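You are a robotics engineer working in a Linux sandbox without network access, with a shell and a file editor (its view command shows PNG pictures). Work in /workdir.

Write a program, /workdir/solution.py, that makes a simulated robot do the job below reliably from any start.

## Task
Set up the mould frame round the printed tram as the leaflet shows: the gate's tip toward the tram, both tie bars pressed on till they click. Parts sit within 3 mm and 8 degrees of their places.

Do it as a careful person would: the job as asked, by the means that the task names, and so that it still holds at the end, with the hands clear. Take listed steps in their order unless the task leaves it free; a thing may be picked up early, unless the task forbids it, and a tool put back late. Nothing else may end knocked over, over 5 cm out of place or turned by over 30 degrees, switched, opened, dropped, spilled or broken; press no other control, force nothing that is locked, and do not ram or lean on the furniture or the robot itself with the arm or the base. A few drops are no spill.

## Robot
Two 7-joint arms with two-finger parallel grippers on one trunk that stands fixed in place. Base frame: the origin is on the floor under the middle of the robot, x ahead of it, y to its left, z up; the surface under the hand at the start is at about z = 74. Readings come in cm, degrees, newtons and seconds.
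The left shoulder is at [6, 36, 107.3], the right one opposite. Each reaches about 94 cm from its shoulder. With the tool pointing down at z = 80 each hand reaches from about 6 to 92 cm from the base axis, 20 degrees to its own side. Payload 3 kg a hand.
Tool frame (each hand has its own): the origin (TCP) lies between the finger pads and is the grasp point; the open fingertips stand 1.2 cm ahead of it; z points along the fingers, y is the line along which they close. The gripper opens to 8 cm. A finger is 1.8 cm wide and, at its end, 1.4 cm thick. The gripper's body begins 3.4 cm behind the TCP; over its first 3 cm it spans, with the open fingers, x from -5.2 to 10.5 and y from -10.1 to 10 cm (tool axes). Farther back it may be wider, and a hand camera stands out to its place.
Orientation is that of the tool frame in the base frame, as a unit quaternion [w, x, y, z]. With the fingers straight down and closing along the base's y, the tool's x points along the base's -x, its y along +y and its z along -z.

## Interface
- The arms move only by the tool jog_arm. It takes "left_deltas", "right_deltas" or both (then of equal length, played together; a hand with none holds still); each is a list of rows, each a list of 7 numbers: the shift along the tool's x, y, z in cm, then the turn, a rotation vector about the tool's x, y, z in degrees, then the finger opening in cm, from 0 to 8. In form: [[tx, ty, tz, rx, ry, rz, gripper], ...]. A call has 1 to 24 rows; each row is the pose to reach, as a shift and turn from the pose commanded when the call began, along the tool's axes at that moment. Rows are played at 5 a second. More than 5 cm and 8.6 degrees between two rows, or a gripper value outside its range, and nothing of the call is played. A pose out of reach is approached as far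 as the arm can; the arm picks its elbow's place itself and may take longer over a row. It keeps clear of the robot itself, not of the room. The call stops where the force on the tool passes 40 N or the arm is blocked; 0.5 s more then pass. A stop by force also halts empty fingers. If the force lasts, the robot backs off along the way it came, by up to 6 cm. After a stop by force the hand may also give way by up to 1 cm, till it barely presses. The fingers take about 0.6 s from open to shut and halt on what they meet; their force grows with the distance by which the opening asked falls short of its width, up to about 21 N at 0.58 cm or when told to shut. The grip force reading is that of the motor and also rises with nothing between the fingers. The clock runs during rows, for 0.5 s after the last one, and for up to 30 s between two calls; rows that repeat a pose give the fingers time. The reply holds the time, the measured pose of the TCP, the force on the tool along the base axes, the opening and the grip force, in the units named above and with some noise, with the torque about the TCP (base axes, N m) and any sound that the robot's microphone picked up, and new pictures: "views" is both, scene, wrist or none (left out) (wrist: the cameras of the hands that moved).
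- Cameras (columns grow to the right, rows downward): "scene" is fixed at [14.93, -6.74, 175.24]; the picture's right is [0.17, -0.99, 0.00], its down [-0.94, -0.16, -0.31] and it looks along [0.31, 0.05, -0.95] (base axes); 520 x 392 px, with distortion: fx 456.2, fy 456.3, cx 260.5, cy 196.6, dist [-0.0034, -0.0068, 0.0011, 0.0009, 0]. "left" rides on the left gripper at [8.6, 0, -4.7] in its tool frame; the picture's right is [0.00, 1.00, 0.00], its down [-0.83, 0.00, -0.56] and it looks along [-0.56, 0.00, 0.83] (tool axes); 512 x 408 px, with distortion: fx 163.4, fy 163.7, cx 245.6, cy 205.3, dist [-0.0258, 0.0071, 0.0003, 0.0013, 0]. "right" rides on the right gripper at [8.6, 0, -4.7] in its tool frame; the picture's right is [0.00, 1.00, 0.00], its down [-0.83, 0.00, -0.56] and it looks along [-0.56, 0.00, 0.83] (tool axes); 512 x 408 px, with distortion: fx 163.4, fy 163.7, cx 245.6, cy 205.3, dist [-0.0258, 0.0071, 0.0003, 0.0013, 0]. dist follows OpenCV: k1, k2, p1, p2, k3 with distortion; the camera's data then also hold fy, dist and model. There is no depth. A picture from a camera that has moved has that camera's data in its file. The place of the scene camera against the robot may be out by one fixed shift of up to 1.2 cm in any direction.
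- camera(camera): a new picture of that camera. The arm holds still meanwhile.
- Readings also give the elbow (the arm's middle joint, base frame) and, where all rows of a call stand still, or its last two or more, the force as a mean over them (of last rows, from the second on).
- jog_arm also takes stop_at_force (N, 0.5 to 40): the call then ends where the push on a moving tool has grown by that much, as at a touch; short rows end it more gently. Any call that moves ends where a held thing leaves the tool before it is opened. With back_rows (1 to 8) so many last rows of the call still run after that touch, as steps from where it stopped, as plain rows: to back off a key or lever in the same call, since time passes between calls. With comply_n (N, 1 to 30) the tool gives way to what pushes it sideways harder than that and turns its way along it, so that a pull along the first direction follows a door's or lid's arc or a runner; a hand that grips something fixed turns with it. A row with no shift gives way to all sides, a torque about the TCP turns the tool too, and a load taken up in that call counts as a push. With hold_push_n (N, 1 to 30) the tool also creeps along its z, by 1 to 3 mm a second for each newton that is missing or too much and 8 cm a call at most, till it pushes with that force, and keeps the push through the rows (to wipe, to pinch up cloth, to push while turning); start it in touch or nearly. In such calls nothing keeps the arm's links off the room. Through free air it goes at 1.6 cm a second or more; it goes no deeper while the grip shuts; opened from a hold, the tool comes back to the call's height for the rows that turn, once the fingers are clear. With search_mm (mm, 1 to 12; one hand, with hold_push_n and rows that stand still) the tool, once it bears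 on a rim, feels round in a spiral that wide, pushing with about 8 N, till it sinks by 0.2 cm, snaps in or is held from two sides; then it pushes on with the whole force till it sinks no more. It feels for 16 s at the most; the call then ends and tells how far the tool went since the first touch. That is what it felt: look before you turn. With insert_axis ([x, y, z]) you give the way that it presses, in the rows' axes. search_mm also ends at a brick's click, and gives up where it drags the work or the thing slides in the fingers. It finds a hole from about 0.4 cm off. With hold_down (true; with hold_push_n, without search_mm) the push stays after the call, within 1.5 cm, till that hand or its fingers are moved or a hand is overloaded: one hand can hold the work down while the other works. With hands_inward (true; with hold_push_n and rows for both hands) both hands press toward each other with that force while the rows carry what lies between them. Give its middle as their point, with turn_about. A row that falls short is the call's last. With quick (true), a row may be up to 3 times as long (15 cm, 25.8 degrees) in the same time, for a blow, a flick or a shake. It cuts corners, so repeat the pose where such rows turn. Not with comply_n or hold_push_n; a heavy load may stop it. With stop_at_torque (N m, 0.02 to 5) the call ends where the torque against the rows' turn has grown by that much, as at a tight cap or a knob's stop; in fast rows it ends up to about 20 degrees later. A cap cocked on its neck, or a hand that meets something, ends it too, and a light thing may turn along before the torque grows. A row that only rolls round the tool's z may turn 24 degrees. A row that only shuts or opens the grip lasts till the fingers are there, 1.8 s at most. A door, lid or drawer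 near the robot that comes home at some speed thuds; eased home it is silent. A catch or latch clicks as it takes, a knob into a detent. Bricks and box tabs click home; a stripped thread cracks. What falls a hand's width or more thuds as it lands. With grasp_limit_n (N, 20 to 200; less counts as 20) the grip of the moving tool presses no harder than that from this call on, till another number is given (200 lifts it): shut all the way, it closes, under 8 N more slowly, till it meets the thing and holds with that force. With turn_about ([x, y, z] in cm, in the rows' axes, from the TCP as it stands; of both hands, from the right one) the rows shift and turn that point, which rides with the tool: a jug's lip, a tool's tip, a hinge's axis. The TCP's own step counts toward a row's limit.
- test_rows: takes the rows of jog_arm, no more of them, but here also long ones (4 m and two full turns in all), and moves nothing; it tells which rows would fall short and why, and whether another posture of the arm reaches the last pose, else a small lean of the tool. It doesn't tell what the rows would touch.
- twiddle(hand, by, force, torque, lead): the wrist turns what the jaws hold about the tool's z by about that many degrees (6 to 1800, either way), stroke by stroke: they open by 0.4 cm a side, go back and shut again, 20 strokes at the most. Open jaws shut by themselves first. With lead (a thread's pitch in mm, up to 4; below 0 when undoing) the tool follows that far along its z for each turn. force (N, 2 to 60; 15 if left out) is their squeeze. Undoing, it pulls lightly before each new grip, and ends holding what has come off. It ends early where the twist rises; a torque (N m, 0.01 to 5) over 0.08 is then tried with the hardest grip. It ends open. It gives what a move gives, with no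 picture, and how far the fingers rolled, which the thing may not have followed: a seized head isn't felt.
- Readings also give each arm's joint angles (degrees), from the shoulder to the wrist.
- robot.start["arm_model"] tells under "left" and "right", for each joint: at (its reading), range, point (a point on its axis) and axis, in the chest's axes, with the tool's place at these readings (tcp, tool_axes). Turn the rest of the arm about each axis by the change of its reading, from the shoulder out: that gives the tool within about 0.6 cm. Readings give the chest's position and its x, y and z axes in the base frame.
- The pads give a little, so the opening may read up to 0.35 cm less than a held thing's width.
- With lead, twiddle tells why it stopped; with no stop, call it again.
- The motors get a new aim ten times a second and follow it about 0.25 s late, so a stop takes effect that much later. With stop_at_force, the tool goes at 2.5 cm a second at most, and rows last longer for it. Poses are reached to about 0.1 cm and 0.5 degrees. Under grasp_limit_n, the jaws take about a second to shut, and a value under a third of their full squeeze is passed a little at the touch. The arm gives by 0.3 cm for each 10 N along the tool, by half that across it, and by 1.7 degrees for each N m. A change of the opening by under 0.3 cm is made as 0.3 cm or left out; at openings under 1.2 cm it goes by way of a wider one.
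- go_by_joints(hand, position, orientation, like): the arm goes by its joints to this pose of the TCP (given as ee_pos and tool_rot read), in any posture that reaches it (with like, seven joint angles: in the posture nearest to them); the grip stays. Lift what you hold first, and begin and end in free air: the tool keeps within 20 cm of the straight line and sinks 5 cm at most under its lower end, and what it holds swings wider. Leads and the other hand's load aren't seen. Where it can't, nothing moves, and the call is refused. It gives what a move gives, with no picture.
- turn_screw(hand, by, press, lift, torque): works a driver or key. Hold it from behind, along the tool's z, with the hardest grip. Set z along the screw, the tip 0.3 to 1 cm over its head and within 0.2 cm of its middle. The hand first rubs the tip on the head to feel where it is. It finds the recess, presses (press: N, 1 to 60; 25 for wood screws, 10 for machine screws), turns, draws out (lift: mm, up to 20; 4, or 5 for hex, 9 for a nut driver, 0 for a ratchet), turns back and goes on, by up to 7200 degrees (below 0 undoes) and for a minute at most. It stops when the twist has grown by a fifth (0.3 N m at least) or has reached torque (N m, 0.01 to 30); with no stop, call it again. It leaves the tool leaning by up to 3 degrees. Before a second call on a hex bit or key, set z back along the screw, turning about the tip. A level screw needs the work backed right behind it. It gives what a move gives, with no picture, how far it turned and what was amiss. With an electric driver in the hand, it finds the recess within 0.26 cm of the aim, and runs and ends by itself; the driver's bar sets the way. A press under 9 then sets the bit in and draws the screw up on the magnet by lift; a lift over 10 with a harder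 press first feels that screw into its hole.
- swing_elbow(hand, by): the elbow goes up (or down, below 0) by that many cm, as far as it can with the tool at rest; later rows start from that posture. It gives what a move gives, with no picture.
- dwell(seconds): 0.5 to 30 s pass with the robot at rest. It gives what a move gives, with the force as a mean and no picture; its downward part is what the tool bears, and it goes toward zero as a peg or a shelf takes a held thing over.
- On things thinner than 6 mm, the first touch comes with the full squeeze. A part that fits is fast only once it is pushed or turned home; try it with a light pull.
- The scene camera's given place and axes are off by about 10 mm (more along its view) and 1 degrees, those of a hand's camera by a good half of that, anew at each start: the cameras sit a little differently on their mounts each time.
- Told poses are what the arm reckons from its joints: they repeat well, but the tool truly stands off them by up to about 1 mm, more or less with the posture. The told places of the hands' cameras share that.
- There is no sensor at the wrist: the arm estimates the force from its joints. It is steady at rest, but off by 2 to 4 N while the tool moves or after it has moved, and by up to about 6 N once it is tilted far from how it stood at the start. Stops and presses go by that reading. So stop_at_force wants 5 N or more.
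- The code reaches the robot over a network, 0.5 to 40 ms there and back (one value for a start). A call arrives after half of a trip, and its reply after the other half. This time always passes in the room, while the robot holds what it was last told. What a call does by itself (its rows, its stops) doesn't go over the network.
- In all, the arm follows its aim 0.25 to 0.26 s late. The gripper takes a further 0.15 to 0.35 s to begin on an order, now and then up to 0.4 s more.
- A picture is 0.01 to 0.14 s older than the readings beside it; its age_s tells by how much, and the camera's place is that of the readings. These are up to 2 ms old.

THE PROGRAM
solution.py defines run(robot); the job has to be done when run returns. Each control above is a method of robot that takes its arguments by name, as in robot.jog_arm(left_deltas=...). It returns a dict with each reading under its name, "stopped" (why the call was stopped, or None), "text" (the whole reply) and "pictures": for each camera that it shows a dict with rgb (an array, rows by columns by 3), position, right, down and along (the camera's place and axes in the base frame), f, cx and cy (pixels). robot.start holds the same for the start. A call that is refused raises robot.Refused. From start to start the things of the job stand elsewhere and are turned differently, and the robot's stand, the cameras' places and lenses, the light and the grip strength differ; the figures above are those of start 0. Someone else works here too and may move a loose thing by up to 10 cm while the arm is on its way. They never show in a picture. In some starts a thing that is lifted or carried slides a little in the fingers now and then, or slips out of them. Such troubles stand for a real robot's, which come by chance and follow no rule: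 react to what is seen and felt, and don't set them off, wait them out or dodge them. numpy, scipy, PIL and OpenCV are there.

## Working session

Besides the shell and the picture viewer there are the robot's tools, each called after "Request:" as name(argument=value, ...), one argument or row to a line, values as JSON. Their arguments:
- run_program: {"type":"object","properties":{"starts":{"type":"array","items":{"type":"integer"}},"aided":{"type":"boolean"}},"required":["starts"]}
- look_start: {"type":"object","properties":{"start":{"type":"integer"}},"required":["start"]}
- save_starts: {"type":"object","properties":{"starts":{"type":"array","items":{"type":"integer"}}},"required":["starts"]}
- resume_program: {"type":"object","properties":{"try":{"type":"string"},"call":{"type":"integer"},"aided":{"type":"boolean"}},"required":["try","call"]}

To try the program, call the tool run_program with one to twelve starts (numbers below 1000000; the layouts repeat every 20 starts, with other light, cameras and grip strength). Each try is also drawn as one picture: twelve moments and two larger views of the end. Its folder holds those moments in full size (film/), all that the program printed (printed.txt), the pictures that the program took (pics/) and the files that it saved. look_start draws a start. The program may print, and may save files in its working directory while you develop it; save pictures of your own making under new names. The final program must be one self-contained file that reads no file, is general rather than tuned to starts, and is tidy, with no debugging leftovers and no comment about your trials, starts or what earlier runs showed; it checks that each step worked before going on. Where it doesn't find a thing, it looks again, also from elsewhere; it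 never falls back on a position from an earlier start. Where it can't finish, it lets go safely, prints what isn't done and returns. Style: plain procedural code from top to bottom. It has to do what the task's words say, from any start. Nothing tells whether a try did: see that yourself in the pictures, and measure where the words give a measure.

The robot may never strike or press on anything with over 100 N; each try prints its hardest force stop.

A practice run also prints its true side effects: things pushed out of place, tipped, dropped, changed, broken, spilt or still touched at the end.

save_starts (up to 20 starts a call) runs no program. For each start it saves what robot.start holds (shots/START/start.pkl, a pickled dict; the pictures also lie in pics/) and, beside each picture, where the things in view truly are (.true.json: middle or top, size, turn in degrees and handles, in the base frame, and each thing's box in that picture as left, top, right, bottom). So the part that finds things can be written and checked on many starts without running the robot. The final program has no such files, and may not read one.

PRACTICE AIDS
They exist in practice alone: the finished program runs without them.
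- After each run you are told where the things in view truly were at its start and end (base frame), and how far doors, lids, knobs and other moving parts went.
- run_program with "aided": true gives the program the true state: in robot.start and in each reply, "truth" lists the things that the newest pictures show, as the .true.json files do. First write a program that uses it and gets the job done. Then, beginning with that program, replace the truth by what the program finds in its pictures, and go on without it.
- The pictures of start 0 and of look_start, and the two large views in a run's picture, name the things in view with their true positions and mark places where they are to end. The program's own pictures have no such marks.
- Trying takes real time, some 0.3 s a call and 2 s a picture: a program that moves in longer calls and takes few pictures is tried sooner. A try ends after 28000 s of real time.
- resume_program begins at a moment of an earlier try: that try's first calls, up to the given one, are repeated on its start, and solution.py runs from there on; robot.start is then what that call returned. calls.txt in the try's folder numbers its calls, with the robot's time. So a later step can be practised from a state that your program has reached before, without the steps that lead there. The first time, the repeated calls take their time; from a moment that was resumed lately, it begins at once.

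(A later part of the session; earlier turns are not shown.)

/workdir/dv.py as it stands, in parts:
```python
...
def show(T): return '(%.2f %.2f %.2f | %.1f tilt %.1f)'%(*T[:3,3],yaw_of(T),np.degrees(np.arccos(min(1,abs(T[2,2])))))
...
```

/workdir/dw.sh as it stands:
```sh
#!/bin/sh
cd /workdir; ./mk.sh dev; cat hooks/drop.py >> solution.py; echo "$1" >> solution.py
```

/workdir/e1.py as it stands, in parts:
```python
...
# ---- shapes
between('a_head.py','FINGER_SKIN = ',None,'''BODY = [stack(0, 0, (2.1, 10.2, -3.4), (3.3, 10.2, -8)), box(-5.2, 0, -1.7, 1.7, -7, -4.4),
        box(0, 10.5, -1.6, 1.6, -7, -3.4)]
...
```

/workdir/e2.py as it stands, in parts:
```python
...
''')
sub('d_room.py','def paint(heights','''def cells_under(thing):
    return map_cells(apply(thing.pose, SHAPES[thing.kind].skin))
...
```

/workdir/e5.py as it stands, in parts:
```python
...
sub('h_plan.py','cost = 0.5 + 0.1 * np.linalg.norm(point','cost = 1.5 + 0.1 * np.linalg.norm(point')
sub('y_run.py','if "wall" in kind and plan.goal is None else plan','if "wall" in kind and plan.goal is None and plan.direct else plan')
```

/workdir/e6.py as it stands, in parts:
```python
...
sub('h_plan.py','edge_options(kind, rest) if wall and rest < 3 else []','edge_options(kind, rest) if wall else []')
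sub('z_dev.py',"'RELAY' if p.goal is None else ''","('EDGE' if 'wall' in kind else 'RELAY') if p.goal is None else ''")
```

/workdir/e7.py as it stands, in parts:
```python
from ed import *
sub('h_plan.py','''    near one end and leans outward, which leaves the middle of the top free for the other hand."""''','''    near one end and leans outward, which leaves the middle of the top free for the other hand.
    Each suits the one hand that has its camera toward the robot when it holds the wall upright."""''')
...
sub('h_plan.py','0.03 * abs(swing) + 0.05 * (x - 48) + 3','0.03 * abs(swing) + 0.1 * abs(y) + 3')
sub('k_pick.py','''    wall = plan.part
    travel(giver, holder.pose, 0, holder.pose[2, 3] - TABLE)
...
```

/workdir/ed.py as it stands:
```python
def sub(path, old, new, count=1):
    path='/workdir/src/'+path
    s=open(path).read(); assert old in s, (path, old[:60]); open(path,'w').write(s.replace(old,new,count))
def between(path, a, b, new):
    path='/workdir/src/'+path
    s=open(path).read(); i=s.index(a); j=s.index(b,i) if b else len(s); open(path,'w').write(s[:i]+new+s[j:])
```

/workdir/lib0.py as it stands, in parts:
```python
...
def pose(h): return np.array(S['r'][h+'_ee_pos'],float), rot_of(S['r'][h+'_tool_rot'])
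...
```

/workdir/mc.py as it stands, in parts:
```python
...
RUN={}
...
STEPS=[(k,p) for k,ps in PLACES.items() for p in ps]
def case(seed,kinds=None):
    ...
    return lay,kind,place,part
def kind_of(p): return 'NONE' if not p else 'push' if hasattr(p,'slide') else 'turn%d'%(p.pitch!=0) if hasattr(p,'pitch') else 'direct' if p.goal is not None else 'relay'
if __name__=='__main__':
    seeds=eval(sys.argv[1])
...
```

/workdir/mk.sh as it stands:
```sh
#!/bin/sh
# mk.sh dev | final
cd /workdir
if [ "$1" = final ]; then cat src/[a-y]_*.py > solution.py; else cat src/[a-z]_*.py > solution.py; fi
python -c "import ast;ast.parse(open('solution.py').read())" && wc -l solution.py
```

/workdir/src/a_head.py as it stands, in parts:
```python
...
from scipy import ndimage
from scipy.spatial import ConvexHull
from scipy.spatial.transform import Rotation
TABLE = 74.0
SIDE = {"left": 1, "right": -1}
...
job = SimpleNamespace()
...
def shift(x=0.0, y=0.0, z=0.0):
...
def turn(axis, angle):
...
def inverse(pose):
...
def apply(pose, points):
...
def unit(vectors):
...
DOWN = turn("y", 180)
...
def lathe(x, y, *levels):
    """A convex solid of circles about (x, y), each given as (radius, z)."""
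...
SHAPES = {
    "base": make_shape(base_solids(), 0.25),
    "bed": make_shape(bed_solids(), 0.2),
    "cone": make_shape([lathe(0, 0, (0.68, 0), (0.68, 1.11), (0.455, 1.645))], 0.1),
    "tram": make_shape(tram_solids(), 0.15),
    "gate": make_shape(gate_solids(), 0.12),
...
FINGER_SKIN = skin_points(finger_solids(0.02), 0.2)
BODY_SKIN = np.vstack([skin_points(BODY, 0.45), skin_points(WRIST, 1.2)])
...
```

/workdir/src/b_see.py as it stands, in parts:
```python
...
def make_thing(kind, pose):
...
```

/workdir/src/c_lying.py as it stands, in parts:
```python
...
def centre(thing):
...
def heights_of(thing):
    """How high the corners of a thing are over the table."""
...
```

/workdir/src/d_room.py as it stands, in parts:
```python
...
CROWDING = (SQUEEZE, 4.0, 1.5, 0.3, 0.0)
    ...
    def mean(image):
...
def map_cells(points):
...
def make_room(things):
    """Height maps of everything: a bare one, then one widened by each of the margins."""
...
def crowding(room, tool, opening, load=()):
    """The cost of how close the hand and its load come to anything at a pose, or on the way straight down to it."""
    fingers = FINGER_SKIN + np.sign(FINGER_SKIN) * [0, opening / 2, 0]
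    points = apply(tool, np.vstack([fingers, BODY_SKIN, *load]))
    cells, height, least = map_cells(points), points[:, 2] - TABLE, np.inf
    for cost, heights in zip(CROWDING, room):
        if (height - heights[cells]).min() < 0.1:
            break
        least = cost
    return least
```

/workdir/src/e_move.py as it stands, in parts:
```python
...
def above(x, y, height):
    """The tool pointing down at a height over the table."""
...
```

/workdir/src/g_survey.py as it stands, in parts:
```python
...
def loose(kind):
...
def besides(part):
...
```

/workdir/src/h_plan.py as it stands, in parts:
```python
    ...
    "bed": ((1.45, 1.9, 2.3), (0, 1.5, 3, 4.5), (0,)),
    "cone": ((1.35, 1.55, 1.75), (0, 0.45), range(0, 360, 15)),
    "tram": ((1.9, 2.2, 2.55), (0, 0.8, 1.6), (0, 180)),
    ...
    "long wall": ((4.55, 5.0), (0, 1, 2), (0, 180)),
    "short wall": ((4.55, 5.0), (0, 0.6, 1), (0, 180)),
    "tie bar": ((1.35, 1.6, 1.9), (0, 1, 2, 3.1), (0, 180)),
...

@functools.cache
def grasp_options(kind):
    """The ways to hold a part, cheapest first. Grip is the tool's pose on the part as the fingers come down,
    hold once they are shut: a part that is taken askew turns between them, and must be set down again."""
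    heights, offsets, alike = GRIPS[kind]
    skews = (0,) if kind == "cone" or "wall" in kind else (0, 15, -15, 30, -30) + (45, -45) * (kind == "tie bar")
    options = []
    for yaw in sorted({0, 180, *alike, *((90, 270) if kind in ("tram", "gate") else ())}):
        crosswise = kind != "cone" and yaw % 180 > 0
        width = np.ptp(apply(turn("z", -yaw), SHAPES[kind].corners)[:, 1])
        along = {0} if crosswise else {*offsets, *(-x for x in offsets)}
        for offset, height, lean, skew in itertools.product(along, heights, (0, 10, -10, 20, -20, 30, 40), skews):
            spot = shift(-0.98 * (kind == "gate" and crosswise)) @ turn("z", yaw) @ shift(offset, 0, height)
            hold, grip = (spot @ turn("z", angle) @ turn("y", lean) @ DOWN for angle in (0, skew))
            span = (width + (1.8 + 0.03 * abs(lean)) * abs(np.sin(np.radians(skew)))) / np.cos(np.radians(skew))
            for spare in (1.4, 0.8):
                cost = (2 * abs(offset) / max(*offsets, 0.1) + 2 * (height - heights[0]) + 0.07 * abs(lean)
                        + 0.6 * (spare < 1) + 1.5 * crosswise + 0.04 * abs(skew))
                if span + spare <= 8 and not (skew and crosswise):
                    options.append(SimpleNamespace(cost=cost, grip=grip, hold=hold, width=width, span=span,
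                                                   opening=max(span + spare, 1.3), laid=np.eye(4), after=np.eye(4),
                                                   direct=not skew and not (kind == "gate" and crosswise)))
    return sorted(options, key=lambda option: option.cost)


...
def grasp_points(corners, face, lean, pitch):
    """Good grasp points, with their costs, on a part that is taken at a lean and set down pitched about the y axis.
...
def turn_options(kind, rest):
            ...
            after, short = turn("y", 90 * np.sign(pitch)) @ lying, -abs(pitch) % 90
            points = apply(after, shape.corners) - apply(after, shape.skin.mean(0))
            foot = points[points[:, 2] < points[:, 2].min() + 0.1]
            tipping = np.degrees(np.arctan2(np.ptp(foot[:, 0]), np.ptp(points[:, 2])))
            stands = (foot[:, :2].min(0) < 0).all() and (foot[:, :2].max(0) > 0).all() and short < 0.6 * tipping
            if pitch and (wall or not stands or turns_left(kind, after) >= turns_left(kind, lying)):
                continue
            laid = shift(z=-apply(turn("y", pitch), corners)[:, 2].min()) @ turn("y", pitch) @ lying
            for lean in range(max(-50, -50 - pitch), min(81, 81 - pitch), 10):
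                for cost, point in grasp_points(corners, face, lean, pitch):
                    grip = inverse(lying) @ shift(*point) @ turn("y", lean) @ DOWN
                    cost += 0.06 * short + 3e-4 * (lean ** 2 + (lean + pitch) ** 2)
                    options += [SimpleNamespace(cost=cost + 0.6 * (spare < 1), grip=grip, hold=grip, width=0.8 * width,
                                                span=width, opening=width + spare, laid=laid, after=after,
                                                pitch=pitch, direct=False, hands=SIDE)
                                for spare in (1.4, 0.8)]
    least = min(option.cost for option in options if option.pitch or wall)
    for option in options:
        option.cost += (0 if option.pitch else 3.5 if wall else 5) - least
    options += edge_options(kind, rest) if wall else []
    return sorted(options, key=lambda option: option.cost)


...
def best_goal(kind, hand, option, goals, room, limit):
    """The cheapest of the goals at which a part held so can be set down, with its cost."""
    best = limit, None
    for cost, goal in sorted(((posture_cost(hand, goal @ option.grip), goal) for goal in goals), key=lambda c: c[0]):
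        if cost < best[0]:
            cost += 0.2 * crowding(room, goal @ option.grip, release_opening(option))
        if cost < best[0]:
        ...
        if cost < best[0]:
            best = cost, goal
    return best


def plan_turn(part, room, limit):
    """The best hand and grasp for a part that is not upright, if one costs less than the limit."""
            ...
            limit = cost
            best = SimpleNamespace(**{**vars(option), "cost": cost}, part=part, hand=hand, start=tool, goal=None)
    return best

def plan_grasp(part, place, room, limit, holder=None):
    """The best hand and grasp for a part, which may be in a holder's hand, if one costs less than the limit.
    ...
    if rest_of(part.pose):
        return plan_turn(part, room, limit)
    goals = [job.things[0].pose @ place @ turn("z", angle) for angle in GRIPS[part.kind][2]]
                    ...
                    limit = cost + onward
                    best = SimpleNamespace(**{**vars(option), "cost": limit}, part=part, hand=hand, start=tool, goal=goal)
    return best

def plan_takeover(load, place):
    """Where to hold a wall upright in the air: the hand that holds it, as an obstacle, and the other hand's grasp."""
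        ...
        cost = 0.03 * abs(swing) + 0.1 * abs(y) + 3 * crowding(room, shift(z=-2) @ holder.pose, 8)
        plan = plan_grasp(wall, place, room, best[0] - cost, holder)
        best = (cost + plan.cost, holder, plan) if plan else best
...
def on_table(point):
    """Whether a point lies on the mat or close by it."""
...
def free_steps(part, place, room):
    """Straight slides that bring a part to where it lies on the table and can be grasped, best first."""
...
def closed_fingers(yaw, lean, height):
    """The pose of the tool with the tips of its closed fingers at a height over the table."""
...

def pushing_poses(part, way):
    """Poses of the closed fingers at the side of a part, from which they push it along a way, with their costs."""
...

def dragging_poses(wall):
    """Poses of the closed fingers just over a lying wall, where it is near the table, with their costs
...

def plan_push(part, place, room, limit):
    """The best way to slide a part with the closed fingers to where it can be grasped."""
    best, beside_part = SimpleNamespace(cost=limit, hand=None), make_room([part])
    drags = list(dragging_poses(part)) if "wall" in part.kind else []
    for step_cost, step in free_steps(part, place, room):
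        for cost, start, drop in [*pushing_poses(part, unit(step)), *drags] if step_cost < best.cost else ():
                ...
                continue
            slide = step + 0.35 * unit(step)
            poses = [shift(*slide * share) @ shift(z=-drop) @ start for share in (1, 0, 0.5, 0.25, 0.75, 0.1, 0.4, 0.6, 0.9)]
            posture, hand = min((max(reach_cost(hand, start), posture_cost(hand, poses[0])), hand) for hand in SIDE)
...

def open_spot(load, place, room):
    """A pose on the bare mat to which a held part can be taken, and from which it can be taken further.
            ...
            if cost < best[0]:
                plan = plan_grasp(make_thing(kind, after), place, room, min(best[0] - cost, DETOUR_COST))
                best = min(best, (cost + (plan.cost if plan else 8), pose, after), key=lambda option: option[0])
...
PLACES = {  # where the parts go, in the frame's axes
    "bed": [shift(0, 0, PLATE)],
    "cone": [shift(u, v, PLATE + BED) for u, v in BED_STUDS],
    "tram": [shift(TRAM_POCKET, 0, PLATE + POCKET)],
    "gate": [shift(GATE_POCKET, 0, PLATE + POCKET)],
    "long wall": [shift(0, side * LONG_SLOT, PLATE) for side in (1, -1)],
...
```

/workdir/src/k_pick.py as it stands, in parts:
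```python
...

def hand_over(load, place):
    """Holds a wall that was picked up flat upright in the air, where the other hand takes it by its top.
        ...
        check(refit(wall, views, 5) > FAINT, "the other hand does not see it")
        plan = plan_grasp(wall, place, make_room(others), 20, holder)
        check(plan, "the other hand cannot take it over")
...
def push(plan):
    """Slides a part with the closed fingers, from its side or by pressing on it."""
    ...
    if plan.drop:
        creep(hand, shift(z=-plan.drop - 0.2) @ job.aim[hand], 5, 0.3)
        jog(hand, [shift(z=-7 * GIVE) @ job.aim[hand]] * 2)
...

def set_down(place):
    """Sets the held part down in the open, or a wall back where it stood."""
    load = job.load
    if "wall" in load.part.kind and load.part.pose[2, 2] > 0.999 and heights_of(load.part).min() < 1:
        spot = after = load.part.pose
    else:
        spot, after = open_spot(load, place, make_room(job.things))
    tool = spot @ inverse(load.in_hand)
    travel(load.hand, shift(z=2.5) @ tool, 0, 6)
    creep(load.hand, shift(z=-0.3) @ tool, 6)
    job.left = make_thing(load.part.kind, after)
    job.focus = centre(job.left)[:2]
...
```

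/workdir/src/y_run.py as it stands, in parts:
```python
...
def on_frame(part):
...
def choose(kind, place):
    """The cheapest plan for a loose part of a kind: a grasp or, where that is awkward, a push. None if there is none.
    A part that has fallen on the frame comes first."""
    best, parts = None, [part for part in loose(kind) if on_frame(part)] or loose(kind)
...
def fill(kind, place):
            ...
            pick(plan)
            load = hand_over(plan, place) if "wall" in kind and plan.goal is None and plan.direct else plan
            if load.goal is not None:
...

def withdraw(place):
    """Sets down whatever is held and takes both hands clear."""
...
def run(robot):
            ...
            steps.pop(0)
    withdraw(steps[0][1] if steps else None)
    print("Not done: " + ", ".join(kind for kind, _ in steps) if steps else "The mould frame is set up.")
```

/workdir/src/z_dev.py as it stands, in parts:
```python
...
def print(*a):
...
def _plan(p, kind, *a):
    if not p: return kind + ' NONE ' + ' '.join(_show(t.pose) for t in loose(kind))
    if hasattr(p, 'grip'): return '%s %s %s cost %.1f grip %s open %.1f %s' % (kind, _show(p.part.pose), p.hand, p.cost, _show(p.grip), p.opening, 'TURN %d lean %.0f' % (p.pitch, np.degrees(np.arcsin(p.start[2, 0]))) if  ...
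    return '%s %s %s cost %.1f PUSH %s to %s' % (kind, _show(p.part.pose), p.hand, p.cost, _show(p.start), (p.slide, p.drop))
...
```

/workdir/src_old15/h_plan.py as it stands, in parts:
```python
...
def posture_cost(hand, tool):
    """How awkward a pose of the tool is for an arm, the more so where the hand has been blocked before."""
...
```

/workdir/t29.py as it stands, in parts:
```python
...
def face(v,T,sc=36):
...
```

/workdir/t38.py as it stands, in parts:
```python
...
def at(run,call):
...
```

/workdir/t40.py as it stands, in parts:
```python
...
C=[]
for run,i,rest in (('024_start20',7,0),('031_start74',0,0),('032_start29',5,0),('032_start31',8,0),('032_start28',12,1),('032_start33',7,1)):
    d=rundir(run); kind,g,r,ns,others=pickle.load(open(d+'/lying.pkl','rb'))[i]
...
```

View /workdir/v/a.png

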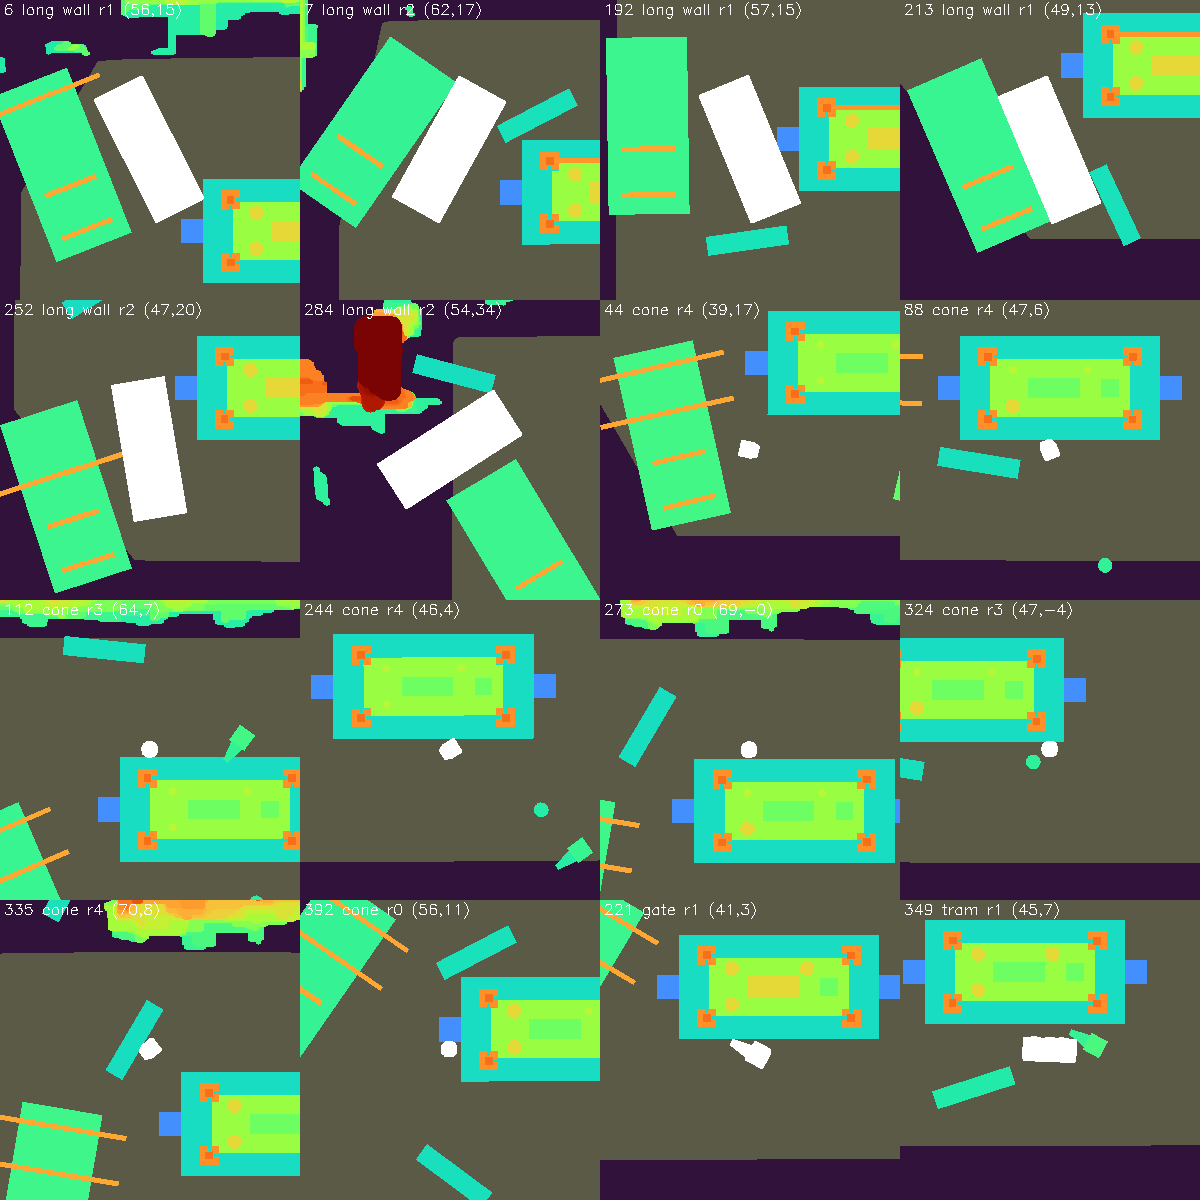

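```bash
cd /workdir && python - <<'E'
from ed import *
sub('h_plan.py','(0, 0.45), range(0, 360, 15))','(0, 0.4, 0.7), range(0, 360, 15))')
sub('h_plan.py','''            span = (width + (1.8 + 0.03 * abs(lean)) * abs(np.sin(np.radians(skew)))) / np.cos(np.radians(skew))
''','''            span = skewed_span(width, lean, skew)
''')
sub('h_plan.py','''@functools.cache
def grasp_options(kind):''','''def skewed_span(width, lean, skew):
    """How far apart the fingers must be to pass a part that lies askew between them."""
    return (width + (1.8 + 0.03 * abs(lean)) * abs(np.sin(np.radians(skew)))) / np.cos(np.radians(skew))


@functools.cache
def grasp_options(kind):''')
between('h_plan.py','''            for lean in range(max(-50, -50 - pitch)''','''    least = min(option.cost''','''            skews = (0,) if pitch or wall or width > 5 else (0, 20, -20, 40, -40)
            for lean in range(max(-50, -50 - pitch), min(81, 81 - pitch), 10):
                points = grasp_points(corners, face, lean, pitch)
                for (cost, point), skew, spare in itertools.product(points, skews, (1.4, 0.8)):
                    spot = inverse(lying) @ turn("z", skew * (kind == "cone")) @ shift(*point)
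                    hold = inverse(lying) @ shift(*point) @ turn("y", lean) @ DOWN
                    grip = spot @ turn("z", skew * (kind != "cone")) @ turn("y", lean) @ DOWN
                    span = min(skewed_span(width, lean, skew), 2 * abs(apply(inverse(grip), shape.corners)[:, 1]).max())
                    cost += 0.06 * short + 3e-4 * (lean ** 2 + (lean + pitch) ** 2) + 0.04 * abs(skew) + 0.6 * (spare < 1)
                    options.append(SimpleNamespace(cost=cost, grip=grip, hold=hold, width=0.8 * width, span=span,
                                                   opening=span + spare, laid=laid, after=after, pitch=pitch,
                                                   direct=False, hands=SIDE))
''')
E
cat > mc2.sh <<'E'
#!/bin/sh
# mc2.sh "seedsA" "seedsB" [kinds]
cd /workdir; export OMP_NUM_THREADS=1 OPENBLAS_NUM_THREADS=1; A=$1; B=$2; shift; shift
timeout 560 python mc.py "$A" "$@" > mc_a.txt 2>&1 &
timeout 560 python mc.py "$B" "$@" > mc_b.txt 2>&1; wait
E
chmod +x mc2.sh; ./mc2.sh "[44,88,112,244,273]" "[324,335,392,221,349]"; cat mc_a.txt mc_b.txt
```

```text
44 12 cone rest4 turn0 11.9 45s
88 9 cone rest4 turn0 9.7 16s
112 3 cone rest3 turn0 5.9 1s
244 19 cone rest4 turn0 6.2 1s
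273 2 cone rest0 direct 7.8 37s
324 9 cone rest3 NONE 99.0 11s
335 2 cone rest4 NONE 99.0 20s
392 18 cone rest0 NONE 99.0 28s
221 6 gate rest1 turn0 6.2 1s
349 14 tram rest1 NONE 99.0 9s
```

```bash
cd /workdir && python - <<'E'
from ed import *
sub('h_plan.py','''                    spot = inverse(lying) @ turn("z", skew * (kind == "cone")) @ shift(*point)
                    hold = inverse(lying) @ shift(*point) @ turn("y", lean) @ DOWN
                    grip = spot @ turn("z", skew * (kind != "cone")) @ turn("y", lean) @ DOWN
''','''                    pivot = shift(point[0] if np.ptp(face[:, 0]) > 3 else face[:, 0].mean())
                    hold, grip = (inverse(lying) @ pivot @ turn("z", angle) @ inverse(pivot) @ shift(*point)
                                  @ turn("y", lean) @ DOWN for angle in (0, skew))
''')
between('h_plan.py','def dragging_poses(wall):','def plan_push','''def dragging_poses(part):
    """Poses of the closed fingers just over a lying part, with their costs and how far they go down to press on it."""
    shape, heights = SHAPES[part.kind], heights_of(part)
    skin, spread = apply(part.pose, shape.skin), np.maximum((shape.high - shape.low) / 2 - 1.2, 0)
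    for offset in np.unique(spread * list(itertools.product((0, 1, -1), repeat=3)), axis=0):
        point = apply(part.pose, shape.skin.mean(0) + offset)
        surface = skin[np.hypot(*(skin - point)[:, :2].T) < 0.4, 2].max() - TABLE
        if surface - heights.min() < (1.6 if "wall" in part.kind else 2.4):
            for yaw, lean in itertools.product(range(0, 360, 15), (0,) if rolls(part) else (0, 20, 35)):
                tool = closed_fingers(yaw, lean, heights.max() + 0.3)
                tips = apply(tool, FINGER_SKIN)
                touching = tips[tips[:, 2] < tips[:, 2].min() + 0.02].mean(0)
                cost = 1.1 + 0.1 * np.linalg.norm(offset) + surface - heights.min() + 0.03 * lean
                yield cost, shift(*(point - touching)[:2]) @ tool, heights.max() + 0.3 - surface


''')
sub('h_plan.py','''def pushing_poses(part, way):''','''def rolls(part):
    return part.kind == "cone" and abs(part.pose[2, 2]) < 0.7


def pushing_poses(part, way):''')
sub('h_plan.py','''    drags = list(dragging_poses(part)) if "wall" in part.kind else []
''','''    drags = list(dragging_poses(part))
''')
sub('h_plan.py','''            slide = step + 0.35 * unit(step)
''','''            slide = unit(step) * min(np.linalg.norm(step) + 0.35, 1.6 if drop and rolls(part) else np.inf)
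''')
sub('k_pick.py','shift(z=-plan.drop - 0.2) @ job.aim[hand], 5, 0.3','shift(z=-plan.drop - 0.5) @ job.aim[hand], 5, 0.3')
between('d_room.py','''    fingers = FINGER_SKIN + np.sign''',None,'''    def clear(heights, points):
        return (points[:, 2] - TABLE - heights[map_cells(points)]).min() >= 0.1

    parts, least = [FINGER_SKIN + np.sign(FINGER_SKIN) * [0, opening / 2, 0], BODY_SKIN, *load], np.inf
    if clear(room[0], apply(tool, np.vstack([part[::23] for part in parts]))):
        points = apply(tool, np.vstack(parts))
        for cost, heights in zip(CROWDING, room):
            if not clear(heights, points):
                break
            least = cost
    return least


''')
E
python - <<'E'
from t38 import *
print(len(FINGER_SKIN),len(BODY_SKIN))
at('032_start29',226); room=make_room(job.things)
for T in (above(50,0,3),above(50,0,13)):
    t=time.time()
    for _ in range(300): c=crowding(room,T,2)
    print(c,(time.time()-t)/.3,'ms')
t=time.time()
for _ in range(300): posture_cost('left',T)
print((time.time()-t)/.3,'ms')
E
sed -i "s/'push' if hasattr(p,'slide')/('drag' if p.drop else 'push') if hasattr(p,'slide')/" mc.py
./mc2.sh "[44,88,112,244,273]" "[324,335,392,221,349]"; cat mc_a.txt mc_b.txt
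```

```text
1903 5053
inf 0.03615617752075195 ms
0.0 0.7065002123514812 ms
0.09911616643269858 ms
44 12 cone rest4 NONE 99.0 33s
88 9 cone rest4 turn0 5.9 0s
112 3 cone rest3 turn0 5.9 1s
244 19 cone rest4 turn0 6.2 1s
273 2 cone rest0 drag 4.6 27s
324 9 cone rest3 drag 7.1 12s
335 2 cone rest4 drag 6.0 12s
392 18 cone rest0 drag 4.7 19s
221 6 gate rest1 turn0 5.5 1s
349 14 tram rest1 drag 5.4 5s
```

```bash
cd /workdir && cat > t41.py <<'E'
from mc import *
def report(kind,place,part):
    room=make_room(besides(part)); t=time.time()
    g=plan_grasp(part,place,room,20); t1=time.time(); S=free_steps(part,place,room); t2=time.time(); p=plan_push(part,place,room,20)
    D=list(dragging_poses(part)); ok=[(c,s,dr) for c,s,dr in D if crowding(room,shift(z=-dr)@s,0)<np.inf]
    print(kind,centre(part),'grasp',kind_of(g),g and '%.1f %s'%(g.cost,show(g.start)),'steps',len(S),'push',kind_of(p),p and ('%.1f'%p.cost,p.slide),'drags',len(ok),'/',len(D),'reach',sum(min(posture_cost(h,s) for h in SIDE)<9 for c,s,_ in ok),'%.0f %.0f %.0f'%(t1-t,t2-t1,time.time()-t2),flush=True)
if __name__=='__main__':
    lay,kind,place,part=case(44); report(kind,place,part)
    at('032_start29',226)
    for part in loose('cone'): report('cone',PLACES['cone'][1],part)
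    at('032_start31',452)
    for part in loose('cone'): report('cone',PLACES['cone'][2],part)
    for run,call in (('032_start29',704),('032_start31',797)):
        at(run,call)
        for k in ('long wall','short wall'):
            for w,p in zip(loose(k),PLACES[k]): w.pose=job.things[0].pose@p; w.place=p
        for part in loose('tie bar'): report('tie bar',PLACES['tie bar'][1],part)
E
python t41.py
```

```text
cone [39.07 16.73 74.68] grasp NONE None steps 40 push NONE None drags 0 / 24 reach 0 1 27 32
cone [54.27 20.62 74.84] grasp NONE None steps 0 push NONE None drags 0 / 72 reach 0 1 16 16
cone [49.06  2.63 76.03] grasp NONE None steps 53 push drag ('5.3', array([-5.17,  1.38,  0.  ])) drags 7 / 72 reach 7 1 13 16
cone [61.19 13.58 74.75] grasp NONE None steps 6 push NONE None drags 0 / 24 reach 0 1 11 12
tie bar [49.53 18.09 75.09] grasp turn0 4.7 (49.46 18.14 75.77 | 122.7 tilt 5.5) steps 4 push drag ('6.4', array([-12.35,   0.  ,   0.  ])) drags 72 / 216 reach 72 0 0 0
tie bar [66.05 28.71 74.72] grasp turn1 0.4 (65.81 28.71 75.62 | 179.7 tilt 20.0) steps 79 push push ('1.2', array([1.35, 0.  , 0.  ])) drags 60 / 216 reach 54 0 1 2
```

```bash
cd /workdir && cat > t42.py <<'E'
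from mc import *
def search(part,N=30000):
    room=make_room(besides(part)); r=np.random.default_rng(0); top=heights_of(part).max(); out=[]
    for _ in range(N):
        op=r.choice([0,4,8]); yaw=r.uniform(0,360); lean=r.choice([-30,-20,-10,0,0,10,20,30,40,50,60]); tilt=r.choice([0,0,10,20,30,40])*r.choice([-1,1])
        T=turn('z',yaw)@turn('x',tilt)@turn('y',lean)@DOWN
        F=FINGER_SKIN+np.sign(FINGER_SKIN)*[0,op/2,0]; side=r.choice([-1,1]); P=apply(T,F)
        Q=P[F[:,1]*side>0] if op and not tilt else P
        low=Q[Q[:,2]<Q[:,2].min()+0.02].mean(0)
        T=shift(*centre(part)[:2]-low[:2],TABLE+top-low[2])@T
        c=crowding(room,T,op)
        if c<np.inf:
            pc=min(posture_cost(h,T) for h in SIDE)
            if pc<6: out.append((op,abs(tilt),lean,c))
    import collections
    C=collections.Counter((int(o),int(t)) for o,t,l,c in out); print(centre(part),len(out),sorted(C.items()))
    print('   flat:',sorted(collections.Counter((int(o),int(l)) for o,t,l,c in out if t==0).items()))
lay,kind,place,part=case(44); search(part)
at('032_start29',226); search(loose('cone')[0])
at('032_start31',452); search(loose('cone')[0])
E
python t42.py
```

```text
[39.07 16.73 74.68] 2165 [((0, 0), 216), ((0, 10), 190), ((0, 20), 225), ((0, 30), 137), ((4, 0), 92), ((4, 10), 50), ((4, 20), 74), ((4, 30), 77), ((4, 40), 50), ((8, 0), 170), ((8, 10), 138), ((8, 20), 134), ((8, 30), 332), ((8, 40), 280)]
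   flat: [((0, -20), 33), ((0, -10), 42), ((0, 0), 8), ((0, 10), 43), ((0, 20), 22), ((0, 30), 3), ((0, 40), 15), ((0, 50), 19), ((0, 60), 31), ((4, -30), 7), ((4, -20), 20), ((4, -10), 14), ((4, 10), 15), ((4, 20), 20), ((4, 30), 11), ((4, 60), 5), ((8, -30), 8), ((8, -20), 24), ((8, -10), 34), ((8, 0), 1), ((8, 10), 43), ((8, 20), 34), ((8, 30), 7), ((8, 40), 8), ((8, 50), 4), ((8, 60), 7)]
[54.27 20.62 74.84] 0 []
   flat: []
[61.19 13.58 74.75] 68 [((0, 10), 1), ((4, 40), 2), ((8, 0), 5), ((8, 10), 4), ((8, 20), 23), ((8, 30), 20), ((8, 40), 13)]
   flat: [((8, 10), 5)]
```

```bash
cd /workdir && python - <<'E'
from ed import *
sub('h_plan.py','''(0,) if rolls(part) else (0, 20, 35)):''','''(0, 10, -10) + (20, 35) * (not rolls(part))):''')
sub('h_plan.py','''tips[:, 2].min() + 0.02].mean(0)
                cost = 1.1 + 0.1 * np.linalg.norm(offset) + surface - heights.min() + 0.03 * lean''','''tips[:, 2].min() + 0.2].mean(0)
                cost = 1.1 + 0.1 * np.linalg.norm(offset) + surface - heights.min() + 0.03 * abs(lean)''')
# the place travels with the plan
sub('h_plan.py','''def plan_turn(part, room, limit):''','''def plan_turn(part, place, room, limit):''')
sub('h_plan.py','''            best = SimpleNamespace(**{**vars(option), "cost": cost}, part=part, hand=hand, start=tool, goal=None)''',
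'''            best = make_plan(option, cost=cost, part=part, place=place, hand=hand, start=tool, goal=None)''')
sub('h_plan.py','''        return plan_turn(part, room, limit)''','''        return plan_turn(part, place, room, limit)''')
sub('h_plan.py','''best = SimpleNamespace(**{**vars(option), "cost": limit}, part=part, hand=hand, start=tool, goal=goal)''',
'''best = make_plan(option, cost=limit, part=part, place=place, hand=hand, start=tool, goal=goal)''')
sub('h_plan.py','''def plan_turn(''','''def make_plan(option, **details):
    return SimpleNamespace(**{**vars(option), "in_the_way": False, **details})


def plan_turn(''')
sub('h_plan.py','def plan_takeover(load, place):','def plan_takeover(load):')
sub('h_plan.py','plan = plan_grasp(wall, place, room, best[0] - cost, holder)','plan = plan_grasp(wall, load.place, room, best[0] - cost, holder)')
sub('h_plan.py','def open_spot(load, place, room):','def open_spot(load, room):')
sub('h_plan.py','plan_grasp(make_thing(kind, after), place, room,','plan_grasp(make_thing(kind, after), load.place, room,')
sub('h_plan.py','''def open_spot(''','''def plan_clearing(parts):
    """A grasp that takes away the loose neighbour nearest to some parts that cannot be got at."""
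    def distance(thing):
        skin = apply(thing.pose, SHAPES[thing.kind].skin)
        return min(np.hypot(*(skin - centre(part))[:, :2].T).min() - SHAPES[part.kind].radius / 2 for part in parts)

    for thing in sorted((thing for kind in PLACES for thing in loose(kind)), key=distance):
        if distance(thing) < 9 and not any(thing is part for part in parts):
            plan = plan_grasp(thing, PLACES[thing.kind][-1], make_room(besides(thing)), 12)
            if plan:
                return make_plan(plan, goal=None, direct=False, in_the_way=True)
    return None


def open_spot(''')
sub('k_pick.py','def hand_over(load, place):','def hand_over(load):')
sub('k_pick.py','plan_takeover(load, place)','plan_takeover(load)')
sub('k_pick.py','plan = plan_grasp(wall, place, make_room(others), 20, holder)','plan = plan_grasp(wall, load.place, make_room(others), 20, holder)')
sub('k_pick.py','def set_down(place):','def set_down():')
sub('k_pick.py','''    """Sets the held part down in the open, or a wall back where it stood."""
    load = job.load
    if "wall" in load.part.kind and load.part.pose[2, 2] > 0.999 and heights_of(load.part).min() < 1:
        spot = after = load.part.pose
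    else:
        spot, after = open_spot(load, place, make_room(job.things))
''','''    """Sets the held part down in the open, or a wall back where it stood unless it was in the way there."""
    load, part = job.load, job.load.part
    if "wall" in part.kind and part.pose[2, 2] > 0.999 and heights_of(part).min() < 1 and not load.in_the_way:
        spot = after = part.pose
    else:
        spot, after = open_spot(load, make_room(job.things))
''')
sub('k_pick.py','job.left = make_thing(load.part.kind, after)','job.left = make_thing(part.kind, after)')
sub('y_run.py','set_down(place)','set_down()',2)
sub('y_run.py','hand_over(plan, place)','hand_over(plan)')
sub('y_run.py','def withdraw(place):','def withdraw():')
sub('y_run.py','withdraw(steps[0][1] if steps else None)','withdraw()')
sub('y_run.py','''    return best


def fill''','''    return best or plan_clearing(parts)


def fill''')
sub('y_run.py','''a grasp or, where that is awkward, a push. None if there is none.
    A part that has fallen on the frame comes first."""''','''a grasp or, where that is awkward, a push or, failing both,
    a grasp of what is in the way. A part that has fallen on the frame comes first."""''')
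sub('z_dev.py',"'TURN %d lean","'CLEAR '+p.part.kind if p.in_the_way else 'TURN %d lean")
s=open('hooks/drop.py').read().replace('set_down(place)','set_down()'); open('hooks/drop.py','w').write(s)
s=open('mc.py').read().replace("else 'turn%d'","else 'clear_'+p.part.kind.replace(' ','_') if p.in_the_way else 'turn%d'"); open('mc.py','w').write(s)
E
./mc2.sh "[44,6,7,192]" "[213,252,284]"; cat mc_a.txt mc_b.txt
cat > t43.py <<'E'
from mc import *
for run,call in (('032_start29',226),('032_start31',452)):
    at(run,call)
    for t in loose('cone'):
        if on_frame(t): t.place=np.eye(4)
    for _ in range(5):
        t=time.time(); p=choose('cone',PLACES['cone'][2]); print(run,kind_of(p),p and p.cost,'%.0fs'%(time.time()-t))
        if not p or not getattr(p,'in_the_way',0): break
        job.things=besides(p.part); spot,after=open_spot(p,make_room(job.things)); print('  to',show(after)); job.things.append(make_thing(p.part.kind,after))
E
python t43.py
```

```text
44 12 cone rest4 drag 4.6 30s
6 8 long_wall rest1 clear_short_wall 1.4 1s
7 18 long_wall rest2 clear_tie_bar 8.9 2s
192 15 long_wall rest1 clear_short_wall 1.5 0s
213 3 long_wall rest1 clear_short_wall 1.4 1s
252 16 long_wall rest2 clear_short_wall 1.4 1s
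284 4 long_wall rest2 clear_tie_bar 6.9 2s
032_start29 clear_long_wall 0.5883589072589497 19s
  to (61.00 -13.00 74.00 | 90.0 tilt 0.0)
032_start29 clear_long_wall 0.5860748002573788 44s
  to (45.00 -13.00 74.00 | 90.0 tilt 0.0)
032_start29 direct 2.4634305076119722 0s
032_start31 clear_short_wall 1.4641681548491037 14s
  to (69.00 5.00 74.00 | 120.0 tilt 0.0)
032_start31 clear_short_wall 1.4609352280019103 14s
  to (49.00 23.00 74.00 | 120.0 tilt 0.0)
032_start31 clear_long_wall 0.6250875978584733 14s
  to (55.00 -19.00 74.00 | 90.0 tilt 0.0)
032_start31 turn0 9.618395146737596 15s
```

```bash
cd /workdir && python - <<'E'
from ed import *
between('h_plan.py','''    def distance(thing):''','''    for thing in sorted((thing for kind''','''    def distance(thing):
        return outline.query(apply(thing.pose, SHAPES[thing.kind].skin)[:, :2])[0].min()

    outline = KDTree(np.vstack([apply(part.pose, SHAPES[part.kind].skin)[:, :2] for part in parts]))
''')
sub('a_head.py','import ConvexHull','import ConvexHull, KDTree')
sub('h_plan.py','distance(thing) < 9','distance(thing) < 8')
E
cat > t44.py <<'E'
from mc import *
for seed in eval(sys.argv[1]):
    lay,kind,place,part=case(seed); room=make_room(besides(part)); outline=apply(part.pose,SHAPES[kind].skin); out=[]
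    for a,way in enumerate(lathe(0,0,(1,0))):
        far=0; why=''
        for d in np.arange(0,22.1,.5):
            if np.count_nonzero(room[0][map_cells(outline+way*d)]>outline[:,2]-TABLE+.25)>1.3*np.count_nonzero(room[0][map_cells(outline)]>outline[:,2]-TABLE+.25): break
            if not on_table(centre(part)+way*d): why='m'; break
            far=d
        if far>=3:
            c=min([(p.cost,d) for d in np.arange(2,far+.1,2) if (p:=plan_grasp(make_thing(kind,shift(*way*d)@part.pose),place,room,20))],default=(99,0))
            out.append('%d:%.0f%s c%.0f@%.0f'%(a*15,far,why,*c))
    print(seed,out)
    seq=[]
    for _ in range(5):
        p=choose(kind,place); seq.append(kind_of(p))
        if not p or not getattr(p,'in_the_way',0): break
        job.things=besides(p.part); spot,after=open_spot(p,make_room(job.things)); job.things.append(make_thing(p.part.kind,after))
    print('    ',seq)
E
python t44.py "[6,7,192,213,252,284]"
```

```text
6 []
     ['clear_short_wall', 'turn0']
7 []
     ['clear_tie_bar', 'push']
192 []
     ['clear_tie_bar', 'drag']
213 ['0:6 c2@6', '15:22 c1@20', '210:4 c99@0']
     ['clear_tie_bar', 'push']
252 ['0:9 c1@8', '195:14m c1@14']
     ['clear_short_wall', 'relay']
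284 ['135:3m c11@2', '150:3 c13@2', '285:4 c4@4', '300:22 c4@10']
     ['clear_tie_bar', 'push']
```

```bash
cd /workdir && ./mc2.sh "range(400,700)" "range(700,1000)"; cat mc_a.txt mc_b.txt | wc -l; cat mc_a.txt mc_b.txt | awk '{c[$3" "$5]++} END{for(k in c) print k,c[k]}' | sort | tr '\n' ';'; grep -h "NONE\|Error" mc_?.txt
```

```text
600
bed direct 27;bed drag 2;bed relay 5;bed turn1 23;cone clear_long_wall 1;cone clear_short_wall 3;cone clear_tie_bar 1;cone direct 22;cone drag 9;cone push 1;cone turn0 41;cone turn1 63;gate direct 8;gate relay 5;gate turn0 18;gate turn1 27;long_wall NONE 1;long_wall clear_short_wall 2;long_wall clear_tie_bar 1;long_wall direct 71;long_wall drag 12;long_wall push 2;long_wall relay 13;long_wall turn0 8;short_wall clear_tie_bar 1;short_wall direct 7;short_wall drag 9;short_wall relay 13;short_wall turn0 61;tie_bar NONE 1;tie_bar direct 26;tie_bar drag 7;tie_bar push 2;tie_bar relay 6;tie_bar turn0 14;tie_bar turn1 35;tram direct 20;tram relay 1;tram turn0 10;tram turn1 21;426 1 long_wall rest1 NONE 99.0 1s
858 2 tie_bar rest2 NONE 99.0 0s
```

```bash
cd /workdir && cat > t45.py <<'E'
from mc import *
for lay in eval(sys.argv[1]):
    if lay not in RUN: continue
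    at(*RUN[lay]); out=[]
    for kind,place in STEPS:
        t=time.time(); p=choose(kind,place)
        if kind_of(p)!='direct' or p.cost>4: out.append('%s %s %.1f %.0fs'%(kind,kind_of(p),p.cost if p else 99,time.time()-t))
        p.part.pose=job.things[0].pose@place; p.part.place=place
    print(lay,out,flush=True)
E
export OMP_NUM_THREADS=1 OPENBLAS_NUM_THREADS=1; python t45.py "range(0,10)" > mc_a.txt & python t45.py "range(10,20)"; wait; cat mc_a.txt
```

```text
10 ['tie bar direct 6.2 0s']
11 ['bed direct 6.7 1s', 'tram relay 3.9 0s']
12 ['bed relay 4.2 0s', 'tie bar drag 4.7 23s']
13 ['tie bar relay 4.7 0s']
14 ['gate drag 4.5 5s']
15 ['cone direct 4.7 1s', 'tram relay 3.5 0s', 'tie bar drag 7.9 42s']
16 []
18 ['gate relay 2.5 0s', 'tie bar push 4.6 17s']
19 []
0 ['gate relay 3.2 0s', 'tie bar direct 4.5 0s']
1 []
2 ['bed direct 6.7 0s', 'tie bar direct 5.3 0s']
3 ['gate relay 6.2 0s', 'tie bar drag 4.4 25s']
4 ['tie bar direct 5.3 1s', 'tie bar drag 4.4 27s']
5 ['tie bar drag 5.1 23s']
6 ['gate relay 4.9 0s', 'tie bar relay 5.4 1s', 'tie bar drag 5.1 25s']
7 ['bed relay 3.8 0s', 'tram relay 5.7 0s']
8 ['long wall direct 5.1 0s']
9 ['bed relay 2.5 0s', 'tie bar relay 5.9 0s']
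```

```bash
cd /workdir && ./mk.sh dev
```

```text
2037 solution.py
```

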